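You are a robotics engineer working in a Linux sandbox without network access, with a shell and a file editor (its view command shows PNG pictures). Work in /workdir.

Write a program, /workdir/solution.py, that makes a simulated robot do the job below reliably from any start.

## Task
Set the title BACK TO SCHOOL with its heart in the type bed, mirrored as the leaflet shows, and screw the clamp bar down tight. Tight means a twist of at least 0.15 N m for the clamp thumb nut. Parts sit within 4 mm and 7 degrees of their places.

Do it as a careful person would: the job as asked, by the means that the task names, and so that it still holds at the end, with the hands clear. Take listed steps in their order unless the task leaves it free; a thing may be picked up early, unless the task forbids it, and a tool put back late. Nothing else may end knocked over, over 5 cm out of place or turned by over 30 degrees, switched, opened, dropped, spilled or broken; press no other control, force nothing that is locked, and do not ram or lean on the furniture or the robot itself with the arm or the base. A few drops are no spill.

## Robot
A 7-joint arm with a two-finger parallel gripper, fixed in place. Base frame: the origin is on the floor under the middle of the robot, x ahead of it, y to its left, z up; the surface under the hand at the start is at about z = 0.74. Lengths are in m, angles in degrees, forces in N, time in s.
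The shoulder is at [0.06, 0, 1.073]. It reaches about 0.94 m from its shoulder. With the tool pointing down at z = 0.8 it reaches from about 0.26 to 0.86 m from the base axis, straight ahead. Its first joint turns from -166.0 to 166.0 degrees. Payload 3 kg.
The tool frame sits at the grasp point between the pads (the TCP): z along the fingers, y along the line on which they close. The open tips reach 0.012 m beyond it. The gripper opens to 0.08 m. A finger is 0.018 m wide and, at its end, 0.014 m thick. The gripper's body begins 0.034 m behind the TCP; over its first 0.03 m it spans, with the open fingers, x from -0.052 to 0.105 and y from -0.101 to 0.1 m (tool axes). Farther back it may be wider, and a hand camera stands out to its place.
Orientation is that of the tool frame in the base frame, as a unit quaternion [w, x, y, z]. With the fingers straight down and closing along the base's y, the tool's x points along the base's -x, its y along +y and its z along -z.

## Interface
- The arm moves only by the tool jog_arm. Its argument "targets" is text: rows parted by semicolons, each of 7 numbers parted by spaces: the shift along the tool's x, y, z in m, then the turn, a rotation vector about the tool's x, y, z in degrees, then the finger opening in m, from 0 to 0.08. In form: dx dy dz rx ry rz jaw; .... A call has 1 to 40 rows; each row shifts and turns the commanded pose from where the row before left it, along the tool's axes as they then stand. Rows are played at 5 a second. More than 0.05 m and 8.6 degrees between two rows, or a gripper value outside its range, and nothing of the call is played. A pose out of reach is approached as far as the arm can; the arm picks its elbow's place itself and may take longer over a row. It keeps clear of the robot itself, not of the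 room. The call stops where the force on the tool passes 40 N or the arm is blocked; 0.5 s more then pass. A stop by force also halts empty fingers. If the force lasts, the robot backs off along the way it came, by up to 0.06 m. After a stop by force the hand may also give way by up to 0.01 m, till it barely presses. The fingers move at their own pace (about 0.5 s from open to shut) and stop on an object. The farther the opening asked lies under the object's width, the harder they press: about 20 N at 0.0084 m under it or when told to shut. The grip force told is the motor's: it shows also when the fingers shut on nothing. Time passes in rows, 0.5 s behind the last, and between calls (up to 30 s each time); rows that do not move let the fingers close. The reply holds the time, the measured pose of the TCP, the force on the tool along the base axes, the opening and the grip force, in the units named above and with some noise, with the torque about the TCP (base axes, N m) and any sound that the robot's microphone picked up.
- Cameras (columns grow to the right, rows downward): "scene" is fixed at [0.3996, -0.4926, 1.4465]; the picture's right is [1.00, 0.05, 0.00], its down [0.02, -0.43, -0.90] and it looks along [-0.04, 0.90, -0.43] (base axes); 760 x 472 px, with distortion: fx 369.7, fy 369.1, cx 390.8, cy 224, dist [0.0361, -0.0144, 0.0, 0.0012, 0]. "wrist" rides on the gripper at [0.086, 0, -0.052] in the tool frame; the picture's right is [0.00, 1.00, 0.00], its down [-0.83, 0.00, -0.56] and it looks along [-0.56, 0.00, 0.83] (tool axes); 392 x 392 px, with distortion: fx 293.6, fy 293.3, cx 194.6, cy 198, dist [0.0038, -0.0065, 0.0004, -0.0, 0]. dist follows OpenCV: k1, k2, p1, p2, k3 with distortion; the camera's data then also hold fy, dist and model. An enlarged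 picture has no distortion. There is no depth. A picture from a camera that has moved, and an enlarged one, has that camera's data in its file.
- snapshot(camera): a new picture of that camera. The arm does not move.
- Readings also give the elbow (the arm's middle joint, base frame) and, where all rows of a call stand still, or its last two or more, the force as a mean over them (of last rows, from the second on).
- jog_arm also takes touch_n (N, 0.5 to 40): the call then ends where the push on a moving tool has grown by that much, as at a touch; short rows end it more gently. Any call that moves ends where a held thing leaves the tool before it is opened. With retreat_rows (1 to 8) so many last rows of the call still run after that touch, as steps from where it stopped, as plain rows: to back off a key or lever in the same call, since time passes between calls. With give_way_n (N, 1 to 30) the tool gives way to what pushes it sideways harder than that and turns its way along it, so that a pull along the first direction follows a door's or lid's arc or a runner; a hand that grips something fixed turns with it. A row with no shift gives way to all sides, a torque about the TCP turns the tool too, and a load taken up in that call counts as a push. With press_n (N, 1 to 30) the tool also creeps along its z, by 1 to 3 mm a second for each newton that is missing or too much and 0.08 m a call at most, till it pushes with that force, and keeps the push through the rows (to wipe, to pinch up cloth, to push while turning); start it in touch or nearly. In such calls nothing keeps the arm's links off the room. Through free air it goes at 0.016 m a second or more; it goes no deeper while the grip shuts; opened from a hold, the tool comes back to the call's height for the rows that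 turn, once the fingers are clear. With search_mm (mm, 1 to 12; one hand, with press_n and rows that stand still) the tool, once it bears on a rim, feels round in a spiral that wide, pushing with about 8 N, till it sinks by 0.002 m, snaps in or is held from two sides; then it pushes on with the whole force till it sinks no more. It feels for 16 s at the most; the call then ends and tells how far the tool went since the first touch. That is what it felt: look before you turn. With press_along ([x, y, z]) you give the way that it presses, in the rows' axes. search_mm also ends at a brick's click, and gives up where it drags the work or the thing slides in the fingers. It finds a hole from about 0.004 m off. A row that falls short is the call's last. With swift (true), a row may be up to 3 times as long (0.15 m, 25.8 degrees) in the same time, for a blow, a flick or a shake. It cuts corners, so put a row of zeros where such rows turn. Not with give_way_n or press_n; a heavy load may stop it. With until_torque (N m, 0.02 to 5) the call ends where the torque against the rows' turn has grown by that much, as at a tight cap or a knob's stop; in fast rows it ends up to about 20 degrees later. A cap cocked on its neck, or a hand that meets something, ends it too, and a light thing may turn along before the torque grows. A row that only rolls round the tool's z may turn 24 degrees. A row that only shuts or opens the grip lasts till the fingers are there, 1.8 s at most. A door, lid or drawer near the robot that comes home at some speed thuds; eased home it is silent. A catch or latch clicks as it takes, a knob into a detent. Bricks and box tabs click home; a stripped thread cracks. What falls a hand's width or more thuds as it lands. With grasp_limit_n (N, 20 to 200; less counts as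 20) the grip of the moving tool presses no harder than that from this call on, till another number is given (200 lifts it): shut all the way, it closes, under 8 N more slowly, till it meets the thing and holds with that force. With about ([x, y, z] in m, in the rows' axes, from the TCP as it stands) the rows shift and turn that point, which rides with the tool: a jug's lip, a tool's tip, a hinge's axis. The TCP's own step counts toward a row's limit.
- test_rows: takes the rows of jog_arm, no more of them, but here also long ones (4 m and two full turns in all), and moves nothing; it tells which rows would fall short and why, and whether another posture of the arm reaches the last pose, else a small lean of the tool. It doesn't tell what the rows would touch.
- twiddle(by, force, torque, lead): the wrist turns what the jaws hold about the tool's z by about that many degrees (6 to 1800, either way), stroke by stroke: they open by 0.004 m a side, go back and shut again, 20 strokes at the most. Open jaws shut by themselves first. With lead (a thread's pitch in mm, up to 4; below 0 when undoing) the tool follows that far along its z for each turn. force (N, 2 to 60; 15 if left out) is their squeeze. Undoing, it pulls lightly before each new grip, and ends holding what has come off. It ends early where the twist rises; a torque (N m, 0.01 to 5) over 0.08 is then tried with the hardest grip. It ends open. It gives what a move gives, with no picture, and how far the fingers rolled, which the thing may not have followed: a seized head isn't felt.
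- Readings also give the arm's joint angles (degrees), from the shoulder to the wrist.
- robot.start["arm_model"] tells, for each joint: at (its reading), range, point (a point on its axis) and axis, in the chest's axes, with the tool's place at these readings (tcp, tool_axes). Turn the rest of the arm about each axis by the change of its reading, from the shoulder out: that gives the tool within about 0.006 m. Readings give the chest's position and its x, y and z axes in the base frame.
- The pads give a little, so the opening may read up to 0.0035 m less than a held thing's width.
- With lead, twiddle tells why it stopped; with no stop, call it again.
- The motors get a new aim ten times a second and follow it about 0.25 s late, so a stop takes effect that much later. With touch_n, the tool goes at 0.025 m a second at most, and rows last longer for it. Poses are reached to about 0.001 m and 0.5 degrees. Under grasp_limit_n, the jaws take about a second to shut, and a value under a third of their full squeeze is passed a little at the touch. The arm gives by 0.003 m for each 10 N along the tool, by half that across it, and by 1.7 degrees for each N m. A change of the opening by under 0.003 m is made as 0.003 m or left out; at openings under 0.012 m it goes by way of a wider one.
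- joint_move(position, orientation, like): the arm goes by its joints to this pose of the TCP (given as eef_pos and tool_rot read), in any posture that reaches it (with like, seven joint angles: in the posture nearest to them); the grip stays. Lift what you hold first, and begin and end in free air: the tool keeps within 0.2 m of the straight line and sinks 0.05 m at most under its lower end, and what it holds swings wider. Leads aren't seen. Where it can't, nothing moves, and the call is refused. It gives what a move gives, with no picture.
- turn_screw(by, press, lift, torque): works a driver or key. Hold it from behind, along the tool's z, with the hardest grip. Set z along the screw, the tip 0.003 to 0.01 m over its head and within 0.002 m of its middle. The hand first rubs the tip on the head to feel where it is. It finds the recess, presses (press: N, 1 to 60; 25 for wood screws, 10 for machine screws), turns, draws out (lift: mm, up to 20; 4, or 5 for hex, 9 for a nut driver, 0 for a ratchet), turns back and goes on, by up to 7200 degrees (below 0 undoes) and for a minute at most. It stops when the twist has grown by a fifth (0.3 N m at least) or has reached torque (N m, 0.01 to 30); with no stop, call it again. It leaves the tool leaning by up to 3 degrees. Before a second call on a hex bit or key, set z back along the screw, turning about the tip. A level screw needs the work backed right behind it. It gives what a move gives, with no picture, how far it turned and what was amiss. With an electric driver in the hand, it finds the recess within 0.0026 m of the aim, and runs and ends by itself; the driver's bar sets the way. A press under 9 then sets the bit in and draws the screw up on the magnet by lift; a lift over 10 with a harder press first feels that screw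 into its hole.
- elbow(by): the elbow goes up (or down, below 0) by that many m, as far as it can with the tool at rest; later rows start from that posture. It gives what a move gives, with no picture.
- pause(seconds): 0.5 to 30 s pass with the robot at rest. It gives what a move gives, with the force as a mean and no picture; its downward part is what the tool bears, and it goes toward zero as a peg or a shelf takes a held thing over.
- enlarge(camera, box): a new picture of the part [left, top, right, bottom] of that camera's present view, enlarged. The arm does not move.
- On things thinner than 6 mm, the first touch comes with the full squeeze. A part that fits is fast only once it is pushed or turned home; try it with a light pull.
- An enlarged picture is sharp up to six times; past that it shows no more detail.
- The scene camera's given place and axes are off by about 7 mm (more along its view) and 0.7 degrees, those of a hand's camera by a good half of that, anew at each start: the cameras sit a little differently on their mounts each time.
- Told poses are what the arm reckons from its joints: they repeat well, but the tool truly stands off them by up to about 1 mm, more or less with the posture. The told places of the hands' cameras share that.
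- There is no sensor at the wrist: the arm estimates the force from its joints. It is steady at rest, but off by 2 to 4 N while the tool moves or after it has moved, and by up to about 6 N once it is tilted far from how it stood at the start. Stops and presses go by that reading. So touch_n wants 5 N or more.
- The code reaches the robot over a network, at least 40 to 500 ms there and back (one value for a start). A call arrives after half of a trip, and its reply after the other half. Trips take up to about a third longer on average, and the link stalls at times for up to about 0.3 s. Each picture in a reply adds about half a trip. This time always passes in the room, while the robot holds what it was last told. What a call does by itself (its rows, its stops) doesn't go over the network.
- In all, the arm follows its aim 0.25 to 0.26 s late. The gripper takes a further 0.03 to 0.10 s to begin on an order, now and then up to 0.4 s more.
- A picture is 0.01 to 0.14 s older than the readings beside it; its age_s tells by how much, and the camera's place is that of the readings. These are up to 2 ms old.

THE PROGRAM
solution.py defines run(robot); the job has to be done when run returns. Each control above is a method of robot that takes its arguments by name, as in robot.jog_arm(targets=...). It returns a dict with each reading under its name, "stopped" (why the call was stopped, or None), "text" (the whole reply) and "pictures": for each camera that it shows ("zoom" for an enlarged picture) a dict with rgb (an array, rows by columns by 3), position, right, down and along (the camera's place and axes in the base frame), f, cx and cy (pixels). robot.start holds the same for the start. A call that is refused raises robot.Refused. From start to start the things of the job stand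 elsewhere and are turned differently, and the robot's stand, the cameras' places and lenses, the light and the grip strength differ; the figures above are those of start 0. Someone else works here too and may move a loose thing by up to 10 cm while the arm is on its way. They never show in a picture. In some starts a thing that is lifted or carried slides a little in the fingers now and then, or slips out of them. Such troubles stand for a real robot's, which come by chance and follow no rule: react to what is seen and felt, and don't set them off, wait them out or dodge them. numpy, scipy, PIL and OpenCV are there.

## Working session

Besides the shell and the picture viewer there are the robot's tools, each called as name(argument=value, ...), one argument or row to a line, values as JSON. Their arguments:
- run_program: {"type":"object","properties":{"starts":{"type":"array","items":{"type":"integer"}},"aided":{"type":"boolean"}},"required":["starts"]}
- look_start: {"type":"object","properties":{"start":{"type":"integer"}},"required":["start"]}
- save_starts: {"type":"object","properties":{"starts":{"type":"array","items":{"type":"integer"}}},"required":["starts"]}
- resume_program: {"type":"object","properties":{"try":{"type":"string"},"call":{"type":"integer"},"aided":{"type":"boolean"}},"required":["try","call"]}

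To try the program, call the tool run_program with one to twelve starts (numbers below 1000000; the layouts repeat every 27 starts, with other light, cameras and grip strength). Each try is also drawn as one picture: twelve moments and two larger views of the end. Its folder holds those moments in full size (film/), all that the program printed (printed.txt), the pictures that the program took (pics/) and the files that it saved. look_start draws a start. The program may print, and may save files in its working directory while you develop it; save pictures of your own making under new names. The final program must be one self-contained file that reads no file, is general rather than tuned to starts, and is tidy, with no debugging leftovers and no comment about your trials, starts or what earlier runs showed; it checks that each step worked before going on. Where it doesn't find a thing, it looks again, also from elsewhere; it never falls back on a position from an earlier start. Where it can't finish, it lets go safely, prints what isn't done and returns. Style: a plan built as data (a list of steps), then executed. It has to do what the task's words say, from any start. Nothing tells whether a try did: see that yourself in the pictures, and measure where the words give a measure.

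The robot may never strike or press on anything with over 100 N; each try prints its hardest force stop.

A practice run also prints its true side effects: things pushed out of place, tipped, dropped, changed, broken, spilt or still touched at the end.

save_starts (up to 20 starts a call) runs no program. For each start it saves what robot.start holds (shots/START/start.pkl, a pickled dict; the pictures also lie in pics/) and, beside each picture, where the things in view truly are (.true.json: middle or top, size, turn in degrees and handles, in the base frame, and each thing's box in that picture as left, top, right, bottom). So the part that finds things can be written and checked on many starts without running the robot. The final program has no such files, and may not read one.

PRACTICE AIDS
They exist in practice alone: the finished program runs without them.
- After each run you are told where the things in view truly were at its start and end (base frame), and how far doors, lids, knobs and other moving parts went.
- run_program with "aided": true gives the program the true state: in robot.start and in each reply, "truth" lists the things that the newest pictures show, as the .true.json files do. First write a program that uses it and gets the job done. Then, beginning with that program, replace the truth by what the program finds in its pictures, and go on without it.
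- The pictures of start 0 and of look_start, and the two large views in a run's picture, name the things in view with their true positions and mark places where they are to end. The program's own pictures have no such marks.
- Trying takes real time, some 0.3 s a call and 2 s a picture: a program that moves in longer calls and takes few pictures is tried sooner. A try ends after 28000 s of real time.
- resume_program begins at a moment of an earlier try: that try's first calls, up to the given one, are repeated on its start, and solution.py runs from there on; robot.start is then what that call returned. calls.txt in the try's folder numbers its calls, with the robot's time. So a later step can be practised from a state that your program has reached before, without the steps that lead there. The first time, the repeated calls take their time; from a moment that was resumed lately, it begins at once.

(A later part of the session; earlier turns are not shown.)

run_program(
  starts=[1000,1002,1007,1009,1012,1013,1015,1017,1020,1024],
  aided=true,
)

```text
start 1000: the program ran to its end; ended at 1395 s after 807 calls; force stops 0; side effects: none; picture: runs/046_start1000/film.png
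truly, at the start (base frame, m): steel type bed middle [0.442, 0.513, 0.761], turned -45.0 degrees; letter b type block middle [0.414, 0.776, 0.758], turned 74.0 degrees; letter a type block middle [0.383, 0.363, 0.752], turned -63.0 degrees; letter c type block middle [0.484, 0.692, 0.758], turned -92.0 degrees; letter k type block middle [0.346, 0.649, 0.758], turned -111.0 degrees; heart type block middle [0.357, 0.291, 0.752], turned -61.0 degrees; letter t type block middle [0.674, 0.175, 0.749], turned 143.0 degrees; letter o type block middle [0.267, 0.714, 0.758], turned -166.0 degrees; letter s type block middle [0.63, 0.422, 0.758], turned -54.0 degrees; letter c type block middle [0.276, 0.462, 0.752], turned -166.0 degrees; letter h type block middle [0.767, 0.357, 0.758], turned -119.0 degrees; letter o type block middle [0.258, 0.602, 0.758], turned -32.0 degrees; letter o type block middle [0.653, 0.347, 0.758], turned 10.0 degrees; letter l type block middle [0.639, 0.573, 0.758], turned -3.0 degrees; black clamp bar middle [0.509, 0.58, 0.759], turned -45.0 degrees; clamp thumb nut middle [0.538, 0.606, 0.751], turned -24.0 degrees
truly, at the end (base frame, m): steel type bed middle [0.442, 0.513, 0.761], turned -45.0 degrees; letter b type block middle [0.579, 0.397, 0.758], turned -45.0 degrees; letter a type block middle [0.484, 0.501, 0.769], turned -45.0 degrees; letter c type block middle [0.449, 0.476, 0.769], turned -45.0 degrees; letter k type block middle [0.458, 0.527, 0.769], turned -45.0 degrees; heart type block middle [0.443, 0.542, 0.769], turned -45.0 degrees; letter t type block middle [0.429, 0.556, 0.769], turned -45.0 degrees; letter o type block middle [0.409, 0.517, 0.769], turned -45.0 degrees; letter s type block middle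 [0.461, 0.465, 0.769], turned -45.0 degrees; letter c type block middle [0.471, 0.514, 0.769], turned -45.0 degrees; letter h type block middle [0.436, 0.49, 0.769], turned -45.0 degrees; letter o type block middle [0.416, 0.569, 0.769], turned -45.0 degrees; letter o type block middle [0.422, 0.503, 0.769], turned -45.0 degrees; letter l type block middle [0.395, 0.53, 0.769], turned -45.0 degrees; black clamp bar middle [0.509, 0.58, 0.759], turned -45.0 degrees; clamp thumb nut middle [0.538, 0.606, 0.751], turned -24.0 degrees
proofread the title: the arm was stopped (stopped in row 7: the force on the tool changed by as much as was asked; the commanded pose now lies on the row's line, as far along as the tool got)
proofread the title: the arm was stopped (stopped in row 6: the force on the tool changed by as much as was asked; the commanded pose now lies on the row's line, as far along as the tool got)
proofread the title: the arm was stopped (stopped in row 6: the force on the tool changed by as much as was asked; the commanded pose now lies on the row's line, as far along as the tool got)
proofread the title: the arm was stopped (stopped in row 6: the force on the tool changed by as much as was asked; the commanded pose now lies on the row's line, as far along as the tool got)
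proofread the title: the arm was stopped (stopped in row 7: the force on the tool changed by as much as was asked; the commanded pose now lies on the row's line, as far along as the tool got)
proofread the title: the arm was stopped (stopped in row 6: the force on the tool changed by as much as was asked; the commanded pose now lies on the row's line, as far along as the tool got)
Not done: proofread the title; lay the clamp bar on; seat the clamp bar; start the right nut; tighten the right nut; start the left nut; tighten the left nut; inspect the work

start 1002: the program ran to its end; ended at 1585 s after 846 calls; force stops 0; side effects: none; picture: runs/046_start1002/film.png
truly, at the start (base frame, m): steel type bed middle [0.401, 0.417, 0.758], turned 47.0 degrees; letter b type block middle [0.488, 0.546, 0.758], turned 62.0 degrees; letter a type block middle [0.764, 0.371, 0.758], turned 140.0 degrees; letter c type block middle [0.547, 0.512, 0.758], turned -108.0 degrees; letter k type block middle [0.279, 0.577, 0.758], turned 132.0 degrees; heart type block middle [0.585, 0.243, 0.755], turned -83.0 degrees; letter t type block middle [0.74, 0.176, 0.752], turned 142.0 degrees; letter o type block middle [0.385, 0.543, 0.758], turned 80.0 degrees; letter s type block middle [0.732, 0.511, 0.758], turned -165.0 degrees; letter c type block middle [0.276, 0.464, 0.752], turned -36.0 degrees; letter h type block middle [0.776, 0.222, 0.755], turned 82.0 degrees; letter o type block middle [0.21, 0.643, 0.758], turned 95.0 degrees; letter o type block middle [0.538, 0.411, 0.758], turned -53.0 degrees; letter l type block middle [0.407, 0.622, 0.758], turned 70.0 degrees; black clamp bar middle [0.562, 0.582, 0.752], turned -33.0 degrees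; clamp thumb nut middle [0.643, 0.608, 0.751], turned -131.0 degrees
truly, at the end (base frame, m): steel type bed middle [0.401, 0.417, 0.758], turned 48.0 degrees; letter b type block middle [0.425, 0.476, 0.768], turned 48.0 degrees; letter a type block middle [0.413, 0.462, 0.767], turned 48.0 degrees; letter c type block middle [0.437, 0.425, 0.767], turned 48.0 degrees; letter k type block middle [0.387, 0.434, 0.766], turned 48.0 degrees; heart type block middle [0.374, 0.419, 0.765], turned 48.0 degrees; letter t type block middle [0.36, 0.404, 0.765], turned 48.0 degrees; letter o type block middle [0.347, 0.39, 0.764], turned 48.0 degrees; letter s type block middle [0.448, 0.438, 0.767], turned 48.0 degrees; letter c type block middle [0.4, 0.448, 0.767], turned 48.0 degrees; letter h type block middle [0.424, 0.412, 0.766], turned 48.0 degrees; letter o type block middle [0.399, 0.383, 0.765], turned 47.0 degrees; letter o type block middle [0.411, 0.397, 0.766], turned 48.0 degrees; letter l type block middle [0.386, 0.369, 0.765], turned 46.0 degrees; black clamp bar middle [0.401, 0.418, 0.767], turned 48.0 degrees; clamp thumb nut middle [0.472, 0.496, 0.779], turned -167.0 degrees
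start the right nut: the fingers did not shut on the nut
start the right nut: the fingers did not shut on the nut
The title is set and clamped.

start 1007: the program ran to its end; ended at 1580 s after 860 calls; force stops 0; side effects: none; picture: runs/046_start1007/film.png
truly, at the start (base frame, m): steel type bed middle [0.513, 0.442, 0.761], turned -45.0 degrees; letter b type block middle [0.387, 0.631, 0.758], turned -45.0 degrees; letter a type block middle [0.827, 0.272, 0.758], turned 110.0 degrees; letter c type block middle [0.539, 0.624, 0.758], turned 7.0 degrees; letter k type block middle [0.359, 0.67, 0.758], turned -125.0 degrees; heart type block middle [0.616, 0.293, 0.758], turned -63.0 degrees; letter t type block middle [0.81, 0.223, 0.758], turned 64.0 degrees; letter o type block middle [0.269, 0.585, 0.758], turned 134.0 degrees; letter s type block middle [0.732, 0.442, 0.758], turned -110.0 degrees; letter c type block middle [0.231, 0.383, 0.752], turned 166.0 degrees; letter h type block middle [0.578, 0.151, 0.752], turned 103.0 degrees; letter o type block middle [0.359, 0.407, 0.752], turned -50.0 degrees; letter o type block middle [0.757, 0.168, 0.758], turned -46.0 degrees; letter l type block middle [0.665, 0.513, 0.758], turned 113.0 degrees; black clamp bar middle [0.58, 0.509, 0.759], turned -45.0 degrees; clamp thumb nut middle [0.684, 0.561, 0.751], turned 25.0 degrees
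truly, at the end (base frame, m): steel type bed middle [0.513, 0.442, 0.761], turned -45.0 degrees; letter b type block middle [0.57, 0.415, 0.769], turned -45.0 degrees; letter a type block middle [0.557, 0.428, 0.769], turned -45.0 degrees; letter c type block middle [0.544, 0.441, 0.769], turned -45.0 degrees; letter k type block middle [0.53, 0.454, 0.769], turned -45.0 degrees; heart type block middle [0.516, 0.469, 0.769], turned -45.0 degrees; letter t type block middle [0.502, 0.483, 0.769], turned -45.0 degrees; letter o type block middle [0.269, 0.585, 0.758], turned 134.0 degrees; letter s type block middle [0.532, 0.394, 0.769], turned -45.0 degrees; letter c type block middle [0.519, 0.406, 0.769], turned -45.0 degrees; letter h type block middle [0.406, 0.231, 0.75], turned 89.0 degrees; letter o type block middle [0.487, 0.497, 0.769], turned -46.0 degrees; letter o type block middle [0.757, 0.168, 0.758], turned -46.0 degrees; letter l type block middle [0.665, 0.513, 0.758], turned 113.0 degrees; black clamp bar middle [0.58, 0.509, 0.759], turned -45.0 degrees; clamp thumb nut middle [0.684, 0.561, 0.751], turned 25.0 degrees
set H in the short pocket: the H is nowhere to be seen
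set H in the short pocket: the H could not be brought into the hand
set H in the short pocket: the H could not be brought into the hand
set H in the short pocket: the H could not be brought into the hand
set H in the short pocket: the H could not be brought into the hand
Not done: set H in the short pocket; set O in the short pocket; set O in the short pocket; set L in the short pocket; proofread the title; lay the clamp bar on; seat the clamp bar; start the right nut; tighten the right nut; start the left nut; tighten the left nut; inspect the work

start 1009: the program ran to its end; ended at 1684 s after 897 calls; force stops 0; side effects: none; picture: runs/046_start1009/film.png
truly, at the start (base frame, m): steel type bed middle [0.505, 0.304, 0.759], turned 82.0 degrees; letter b type block middle [0.633, 0.532, 0.758], turned -71.0 degrees; letter a type block middle [0.744, 0.056, 0.752], turned 111.0 degrees; letter c type block middle [0.641, 0.468, 0.758], turned -29.0 degrees; letter k type block middle [0.342, 0.53, 0.758], turned -59.0 degrees; heart type block middle [0.417, 0.165, 0.752], turned 44.0 degrees; letter t type block middle [0.605, 0.026, 0.752], turned -49.0 degrees; letter o type block middle [0.405, 0.443, 0.758], turned -131.0 degrees; letter s type block middle [0.704, 0.402, 0.758], turned 57.0 degrees; letter c type block middle [0.281, 0.502, 0.758], turned -160.0 degrees; letter h type block middle [0.765, 0.264, 0.758], turned -167.0 degrees; letter o type block middle [0.314, 0.634, 0.758], turned -45.0 degrees; letter o type block middle [0.625, 0.134, 0.755], turned -77.0 degrees; letter l type block middle [0.398, 0.627, 0.758], turned -59.0 degrees; black clamp bar middle [0.544, 0.474, 0.759], turned -45.0 degrees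; clamp thumb nut middle [0.469, 0.654, 0.751], turned 105.0 degrees
truly, at the end (base frame, m): steel type bed middle [0.504, 0.304, 0.759], turned 82.0 degrees; letter b type block middle [0.492, 0.366, 0.768], turned 82.0 degrees; letter a type block middle [0.488, 0.347, 0.768], turned 82.0 degrees; letter c type block middle [0.486, 0.329, 0.767], turned 82.0 degrees; letter k type block middle [0.483, 0.31, 0.767], turned 82.0 degrees; heart type block middle [0.481, 0.29, 0.766], turned 82.0 degrees; letter t type block middle [0.478, 0.27, 0.766], turned 82.0 degrees; letter o type block middle [0.475, 0.25, 0.766], turned -98.0 degrees; letter s type block middle [0.531, 0.348, 0.768], turned 82.0 degrees; letter c type block middle [0.529, 0.331, 0.768], turned 82.0 degrees; letter h type block middle [0.526, 0.313, 0.768], turned 82.0 degrees; letter o type block middle [0.521, 0.274, 0.767], turned -98.0 degrees; letter o type block middle [0.524, 0.293, 0.767], turned -98.0 degrees; letter l type block middle [0.518, 0.255, 0.767], turned 82.0 degrees; black clamp bar middle [0.503, 0.303, 0.768], turned -98.0 degrees; clamp thumb nut middle [0.483, 0.338, 0.784], turned 141.0 degrees
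set A in the long pocket: the fingers met something on their way in
start the left nut: the nut is nowhere to be seen
start the left nut: the nut is nowhere to be seen
start the left nut: the nut is nowhere to be seen
start the left nut: the nut is nowhere to be seen
Not done: start the left nut; tighten the left nut; inspect the work

start 1012: the program ran to its end; ended at 1928 s after 993 calls; force stops 1, the hardest at 40 N; side effects: none; picture: runs/046_start1012/film.png
truly, at the start (base frame, m): steel type bed middle [0.513, 0.371, 0.761], turned -45.0 degrees; letter b type block middle [0.599, 0.521, 0.758], turned 68.0 degrees; letter a type block middle [0.819, 0.081, 0.752], turned -178.0 degrees; letter c type block middle [0.622, 0.474, 0.758], turned -128.0 degrees; letter k type block middle [0.357, 0.303, 0.752], turned -146.0 degrees; heart type block middle [0.658, 0.122, 0.758], turned 128.0 degrees; letter t type block middle [0.791, 0.18, 0.758], turned -1.0 degrees; letter o type block middle [0.33, 0.424, 0.755], turned 168.0 degrees; letter s type block middle [0.732, 0.391, 0.758], turned 163.0 degrees; letter c type block middle [0.324, 0.573, 0.758], turned 12.0 degrees; letter h type block middle [0.637, 0.237, 0.758], turned 35.0 degrees; letter o type block middle [0.302, 0.486, 0.758], turned -114.0 degrees; letter o type block middle [0.44, 0.288, 0.752], turned -132.0 degrees; letter l type block middle [0.66, 0.516, 0.758], turned -145.0 degrees; black clamp bar middle [0.58, 0.438, 0.759], turned -45.0 degrees; clamp thumb nut middle [0.571, 0.571, 0.751], turned -168.0 degrees
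truly, at the end (base frame, m): steel type bed middle [0.513, 0.371, 0.761], turned -45.0 degrees; letter b type block middle [0.569, 0.345, 0.769], turned -45.0 degrees; letter a type block middle [0.556, 0.358, 0.769], turned -45.0 degrees; letter c type block middle [0.543, 0.371, 0.769], turned -45.0 degrees; letter k type block middle [0.53, 0.384, 0.769], turned -45.0 degrees; heart type block middle [0.515, 0.399, 0.769], turned -45.0 degrees; letter t type block middle [0.501, 0.413, 0.769], turned -45.0 degrees; letter o type block middle [0.493, 0.362, 0.769], turned 135.0 degrees; letter s type block middle [0.532, 0.323, 0.769], turned -45.0 degrees; letter c type block middle [0.52, 0.334, 0.769], turned -45.0 degrees; letter h type block middle [0.507, 0.348, 0.769], turned -45.0 degrees; letter o type block middle [0.479, 0.375, 0.769], turned 135.0 degrees; letter o type block middle [0.488, 0.426, 0.769], turned 135.0 degrees; letter l type block middle [0.465, 0.388, 0.769], turned -45.0 degrees; black clamp bar middle [0.512, 0.371, 0.769], turned -45.0 degrees; clamp thumb nut middle [0.588, 0.296, 0.778], turned 59.0 degrees
set S in the short pocket: the fingers met something on their way in
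start the right nut: the fingers did not shut on the nut
start the right nut: the fingers did not shut on the nut
start the left nut: the fingers did not shut on the nut
start the left nut: there is no room or reach to take the nut
start the left nut: there is no room or reach to take the nut
start the left nut: there is no room or reach to take the nut
start the left nut: there is no room or reach to take the nut
Not done: start the left nut; tighten the left nut; inspect the work

start 1013: the program ran to its end; ended at 1428 s after 803 calls; force stops 0; side effects: none; picture: runs/046_start1013/film.png
truly, at the start (base frame, m): steel type bed middle [0.407, 0.477, 0.761], turned -45.0 degrees; letter b type block middle [0.297, 0.689, 0.758], turned 154.0 degrees; letter a type block middle [0.629, 0.139, 0.752], turned 163.0 degrees; letter c type block middle [0.564, 0.482, 0.758], turned 133.0 degrees; letter k type block middle [0.289, 0.602, 0.758], turned -46.0 degrees; heart type block middle [0.71, 0.29, 0.758], turned -137.0 degrees; letter t type block middle [0.371, 0.211, 0.752], turned 121.0 degrees; letter o type block middle [0.15, 0.537, 0.752], turned 120.0 degrees; letter s type block middle [0.569, 0.375, 0.758], turned 26.0 degrees; letter c type block middle [0.214, 0.684, 0.758], turned -172.0 degrees; letter h type block middle [0.625, 0.236, 0.758], turned 162.0 degrees; letter o type block middle [0.246, 0.504, 0.752], turned -17.0 degrees; letter o type block middle [0.353, 0.4, 0.754], turned 5.0 degrees; letter l type block middle [0.402, 0.707, 0.758], turned -89.0 degrees; black clamp bar middle [0.665, 0.489, 0.752], turned 127.0 degrees; clamp thumb nut middle [0.506, 0.657, 0.751], turned -147.0 degrees
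truly, at the end (base frame, m): steel type bed middle [0.407, 0.477, 0.761], turned -45.0 degrees; letter c type block middle [0.438, 0.477, 0.769], turned -45.0 degrees; letter k type block middle [0.424, 0.49, 0.769], turned -45.0 degrees; heart type block middle [0.41, 0.504, 0.769], turned -45.0 degrees; letter t type block middle [0.395, 0.519, 0.769], turned -44.0 degrees; letter o type block middle [0.373, 0.481, 0.769], turned 135.0 degrees; letter o type block middle [0.387, 0.468, 0.769], turned 135.0 degrees; letter o type block middle [0.381, 0.532, 0.769], turned -45.0 degrees; letter l type block middle [0.359, 0.495, 0.769], turned -44.0 degrees; black clamp bar middle [0.407, 0.478, 0.769], turned -45.0 degrees; clamp thumb nut middle [0.331, 0.552, 0.778], turned -5.0 degrees; teal project board middle [0.467, 0.537, 0.746], turned -45.0 degrees; letter e type block middle [0.16, 0.696, 0.758], turned -45.0 degrees; letter n type block middle [0.206, 0.742, 0.758], turned -45.0 degrees; title stamp leaflet middle [0.649, 0.755, 0.873], turned -46.0 degrees
start the left nut: the fingers did not shut on the nut
The title is set and clamped.

start 1015: the program ran to its end; ended at 915 s after 538 calls; force stops 0; side effects: none; picture: runs/046_start1015/film.png
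truly, at the start (base frame, m): steel type bed middle [0.443, 0.344, 0.759], turned -99.0 degrees; letter b type block middle [0.397, 0.651, 0.758], turned 170.0 degrees; letter a type block middle [0.682, 0.199, 0.758], turned -116.0 degrees; letter c type block middle [0.757, 0.409, 0.758], turned 20.0 degrees; letter k type block middle [0.368, 0.554, 0.758], turned 119.0 degrees; heart type block middle [0.741, 0.137, 0.758], turned -150.0 degrees; letter t type block middle [0.597, 0.191, 0.758], turned -19.0 degrees; letter o type block middle [0.335, 0.628, 0.758], turned 18.0 degrees; letter s type block middle [0.715, 0.459, 0.758], turned -64.0 degrees; letter c type block middle [0.394, 0.503, 0.758], turned -59.0 degrees; letter h type block middle [0.703, 0.272, 0.758], turned 98.0 degrees; letter o type block middle [0.199, 0.59, 0.758], turned -16.0 degrees; letter o type block middle [0.784, 0.213, 0.758], turned -152.0 degrees; letter l type block middle [0.48, 0.691, 0.758], turned -25.0 degrees; black clamp bar middle [0.544, 0.474, 0.759], turned -45.0 degrees; clamp thumb nut middle [0.504, 0.636, 0.751], turned -120.0 degrees
truly, at the end (base frame, m): steel type bed middle [0.443, 0.344, 0.759], turned -99.0 degrees; letter b type block middle [0.455, 0.281, 0.766], turned -99.0 degrees; letter a type block middle [0.458, 0.3, 0.766], turned -99.0 degrees; letter c type block middle [0.417, 0.317, 0.766], turned -99.0 degrees; letter k type block middle [0.463, 0.337, 0.767], turned -99.0 degrees; letter t type block middle [0.469, 0.377, 0.768], turned -99.0 degrees; letter o type block middle [0.472, 0.396, 0.768], turned 80.0 degrees; letter s type block middle [0.415, 0.3, 0.765], turned -99.0 degrees; letter h type block middle [0.466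, 0.321, 0.79], turned -121.0 degrees; letter o type block middle [0.199, 0.59, 0.758], turned -16.0 degrees; letter o type block middle [0.784, 0.213, 0.758], turned -152.0 degrees; letter l type block middle [0.48, 0.691, 0.758], turned -25.0 degrees; black clamp bar middle [0.544, 0.474, 0.759], turned -45.0 degrees; clamp thumb nut middle [0.504, 0.636, 0.751], turned -120.0 degrees; clamp thumb nut middle [0.634, 0.508, 0.751], turned -18.0 degrees; teal project board middle [0.537, 0.467, 0.746], turned -45.0 degrees
set H in the short pocket: the H is nowhere to be seen
set H in the short pocket: the H is nowhere to be seen
set H in the short pocket: the H is nowhere to be seen
set H in the short pocket: the H is nowhere to be seen
set H in the short pocket: the H is nowhere to be seen
Not done: set H in the short pocket; set O in the short pocket; set O in the short pocket; set L in the short pocket; proofread the title; lay the clamp bar on; seat the clamp bar; start the right nut; tighten the right nut; start the left nut; tighten the left nut; inspect the work

start 1017: the program ran to its end; ended at 1926 s after 977 calls; force stops 0; side effects: none; picture: runs/046_start1017/film.png
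truly, at the start (base frame, m): steel type bed middle [0.451, 0.424, 0.759], turned -96.0 degrees; letter b type block middle [0.402, 0.68, 0.758], turned -133.0 degrees; letter a type block middle [0.785, 0.237, 0.756], turned -75.0 degrees; letter c type block middle [0.56, 0.56, 0.758], turned 139.0 degrees; letter k type block middle [0.238, 0.614, 0.758], turned -30.0 degrees; heart type block middle [0.39, 0.241, 0.752], turned -162.0 degrees; letter t type block middle [0.692, 0.189, 0.758], turned -42.0 degrees; letter o type block middle [0.25, 0.555, 0.752], turned 156.0 degrees; letter s type block middle [0.682, 0.474, 0.758], turned -29.0 degrees; letter c type block middle [0.307, 0.658, 0.758], turned 70.0 degrees; letter h type block middle [0.682, 0.298, 0.758], turned 77.0 degrees; letter o type block middle [0.213, 0.423, 0.752], turned 90.0 degrees; letter o type block middle [0.75, 0.379, 0.758], turned -1.0 degrees; letter l type block middle [0.389, 0.629, 0.758], turned -45.0 degrees; black clamp bar middle [0.465, 0.736, 0.752], turned -61.0 degrees; clamp thumb nut middle [0.583, 0.652, 0.751], turned -33.0 degrees
truly, at the end (base frame, m): steel type bed middle [0.451, 0.424, 0.759], turned -96.0 degrees; letter k type block middle [0.471, 0.418, 0.767], turned -96.0 degrees; heart type block middle [0.473, 0.438, 0.768], turned -96.0 degrees; letter t type block middle [0.475, 0.458, 0.768], turned -96.0 degrees; letter o type block middle [0.43, 0.434, 0.767], turned 84.0 degrees; letter c type block middle [0.426, 0.396, 0.766], turned -96.0 degrees; letter h type block middle [0.428, 0.414, 0.766], turned -96.0 degrees; letter o type block middle [0.477, 0.477, 0.769], turned 85.0 degrees; letter o type block middle [0.432, 0.454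, 0.767], turned 85.0 degrees; letter l type block middle [0.434, 0.472, 0.768], turned -95.0 degrees; black clamp bar middle [0.45, 0.423, 0.768], turned -96.0 degrees; clamp thumb nut middle [0.461, 0.529, 0.779], turned -173.0 degrees; teal project board middle [0.537, 0.537, 0.746], turned -45.0 degrees; letter n type block middle [0.277, 0.742, 0.758], turned -45.0 degrees; letter e type block middle [0.231, 0.696, 0.758], turned -45.0 degrees; title stamp leaflet middle [0.729, 0.747, 0.873], turned -45.0 degrees
set L in the short pocket: the L does not go into its pocket
start the left nut: the fingers met something on their way in
The title is set and clamped.

start 1020: the program ran to its end; ended at 1017 s after 504 calls; force stops 0; side effects: none; picture: runs/046_start1020/film.png
truly, at the start (base frame, m): steel type bed middle [0.341, 0.43, 0.759], turned -39.0 degrees; letter b type block middle [0.459, 0.499, 0.758], turned 25.0 degrees; letter a type block middle [0.473, 0.115, 0.752], turned -127.0 degrees; letter c type block middle [0.578, 0.508, 0.758], turned -140.0 degrees; letter k type block middle [0.25, 0.581, 0.758], turned 117.0 degrees; heart type block middle [0.532, 0.228, 0.755], turned 171.0 degrees; letter t type block middle [0.689, 0.25, 0.758], turned -176.0 degrees; letter o type block middle [0.169, 0.495, 0.752], turned -63.0 degrees; letter s type block middle [0.558, 0.588, 0.758], turned -37.0 degrees; letter c type block middle [0.198, 0.444, 0.752], turned 137.0 degrees; letter h type block middle [0.519, 0.406, 0.758], turned -151.0 degrees; letter o type block middle [0.267, 0.669, 0.758], turned 158.0 degrees; letter o type block middle [0.627, 0.285, 0.758], turned -78.0 degrees; letter l type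 block middle [0.42, 0.658, 0.758], turned 141.0 degrees; black clamp bar middle [0.624, 0.407, 0.752], turned 134.0 degrees; clamp thumb nut middle [0.349, 0.624, 0.751], turned 125.0 degrees
truly, at the end (base frame, m): steel type bed middle [0.341, 0.43, 0.759], turned -39.0 degrees; letter b type block middle [0.401, 0.409, 0.769], turned -39.0 degrees; letter a type block middle [0.386, 0.42, 0.769], turned -39.0 degrees; letter c type block middle [0.351, 0.394, 0.765], turned -39.0 degrees; letter k type block middle [0.357, 0.443, 0.769], turned -39.0 degrees; heart type block middle [0.341, 0.456, 0.769], turned -39.0 degrees; letter t type block middle [0.326, 0.469, 0.769], turned -39.0 degrees; letter o type block middle [0.31, 0.481, 0.768], turned -40.0 degrees; letter s type block middle [0.364, 0.383, 0.765], turned -39.0 degrees; letter c type block middle [0.372, 0.432, 0.769], turned -39.0 degrees; letter h type block middle [0.373, 0.401, 0.782], turned 51.0 degrees; letter o type block middle [0.267, 0.669, 0.758], turned 158.0 degrees; letter o type block middle [0.627, 0.285, 0.758], turned -78.0 degrees; letter l type block middle [0.42, 0.658, 0.758], turned 141.0 degrees; black clamp bar middle [0.624, 0.407, 0.752], turned 134.0 degrees; clamp thumb nut middle [0.349, 0.624, 0.751], turned 125.0 degrees
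set H in the short pocket: the H is nowhere to be seen
set H in the short pocket: the H is nowhere to be seen
set H in the short pocket: the H is nowhere to be seen
set H in the short pocket: the H is nowhere to be seen
set H in the short pocket: the H is nowhere to be seen
Not done: set H in the short pocket; set O in the short pocket; set O in the short pocket; set L in the short pocket; proofread the title; lay the clamp bar on; seat the clamp bar; start the right nut; tighten the right nut; start the left nut; tighten the left nut; inspect the work

start 1024: the program ran to its end; ended at 1239 s after 756 calls; force stops 0; side effects: none; picture: runs/046_start1024/film.png
truly, at the start (base frame, m): steel type bed middle [0.301, -0.513, 0.761], turned -135.0 degrees; letter b type block middle [0.457, -0.421, 0.758], turned -135.0 degrees; letter a type block middle [0.133, -0.534, 0.752], turned 4.0 degrees; letter c type block middle [0.168, -0.699, 0.758], turned 150.0 degrees; letter k type block middle [0.368, -0.172, 0.752], turned -86.0 degrees; heart type block middle [0.127, -0.786, 0.758], turned 70.0 degrees; letter t type block middle [0.205, -0.42, 0.752], turned 166.0 degrees; letter o type block middle [0.253, -0.346, 0.752], turned 78.0 degrees; letter s type block middle [0.281, -0.75, 0.758], turned -23.0 degrees; letter c type block middle [0.363, -0.258, 0.752], turned 135.0 degrees; letter h type block middle [0.031, -0.765, 0.758], turned 116.0 degrees; letter o type block middle [0.438, -0.292, 0.758], turned -21.0 degrees; letter o type block middle [0.139, -0.663, 0.758], turned 137.0 degrees; letter l type block middle [0.323, -0.682, 0.758], turned -1.0 degrees; black clamp bar middle [0.368, -0.58, 0.759], turned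 -135.0 degrees; clamp thumb nut middle [0.431, -0.596, 0.751], turned -101.0 degrees
truly, at the end (base frame, m): steel type bed middle [0.301, -0.513, 0.761], turned -135.0 degrees; letter b type block middle [0.273, -0.57, 0.769], turned -135.0 degrees; letter a type block middle [0.286, -0.557, 0.769], turned -135.0 degrees; letter c type block middle [0.3, -0.544, 0.769], turned -135.0 degrees; letter k type block middle [0.313, -0.531, 0.769], turned -135.0 degrees; heart type block middle [0.327, -0.516, 0.769], turned -135.0 degrees; letter t type block middle [0.342, -0.502, 0.769], turned -135.0 degrees; letter o type block middle [0.356, -0.487, 0.769], turned -134.0 degrees; letter s type block middle [0.252, -0.531, 0.769], turned -135.0 degrees; letter c type block middle [0.264, -0.52, 0.769], turned -135.0 degrees; letter h type block middle [0.277, -0.506, 0.769], turned -135.0 degrees; letter o type block middle [0.305, -0.479, 0.769], turned -135.0 degrees; letter o type block middle [0.291, -0.493, 0.769], turned 45.0 degrees; letter l type block middle [0.319, -0.465, 0.769], turned -136.0 degrees; black clamp bar middle [0.301, -0.513, 0.769], turned -135.0 degrees; clamp thumb nut middle [0.226, -0.588, 0.778], turned -95.0 degrees
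start the right nut: the fingers met something on their way in
start the left nut: the fingers did not shut on the nut
The title is set and clamped.
```

```bash
cd /workdir && wc -l src/* && ls runs/046
```

```text
    41 src/00_head.py
    69 src/10_parts.py
   131 src/20_geometry.py
   175 src/30_vision.py
   238 src/40_shapes.py
   206 src/45_finding.py
   195 src/50_arm.py
   301 src/55_bench.py
   276 src/60_looking.py
   267 src/70_handling.py
   250 src/80_job.py
    63 src/90_plan.py
  2212 totalls: cannot access 'runs/046': No such file or directory
```

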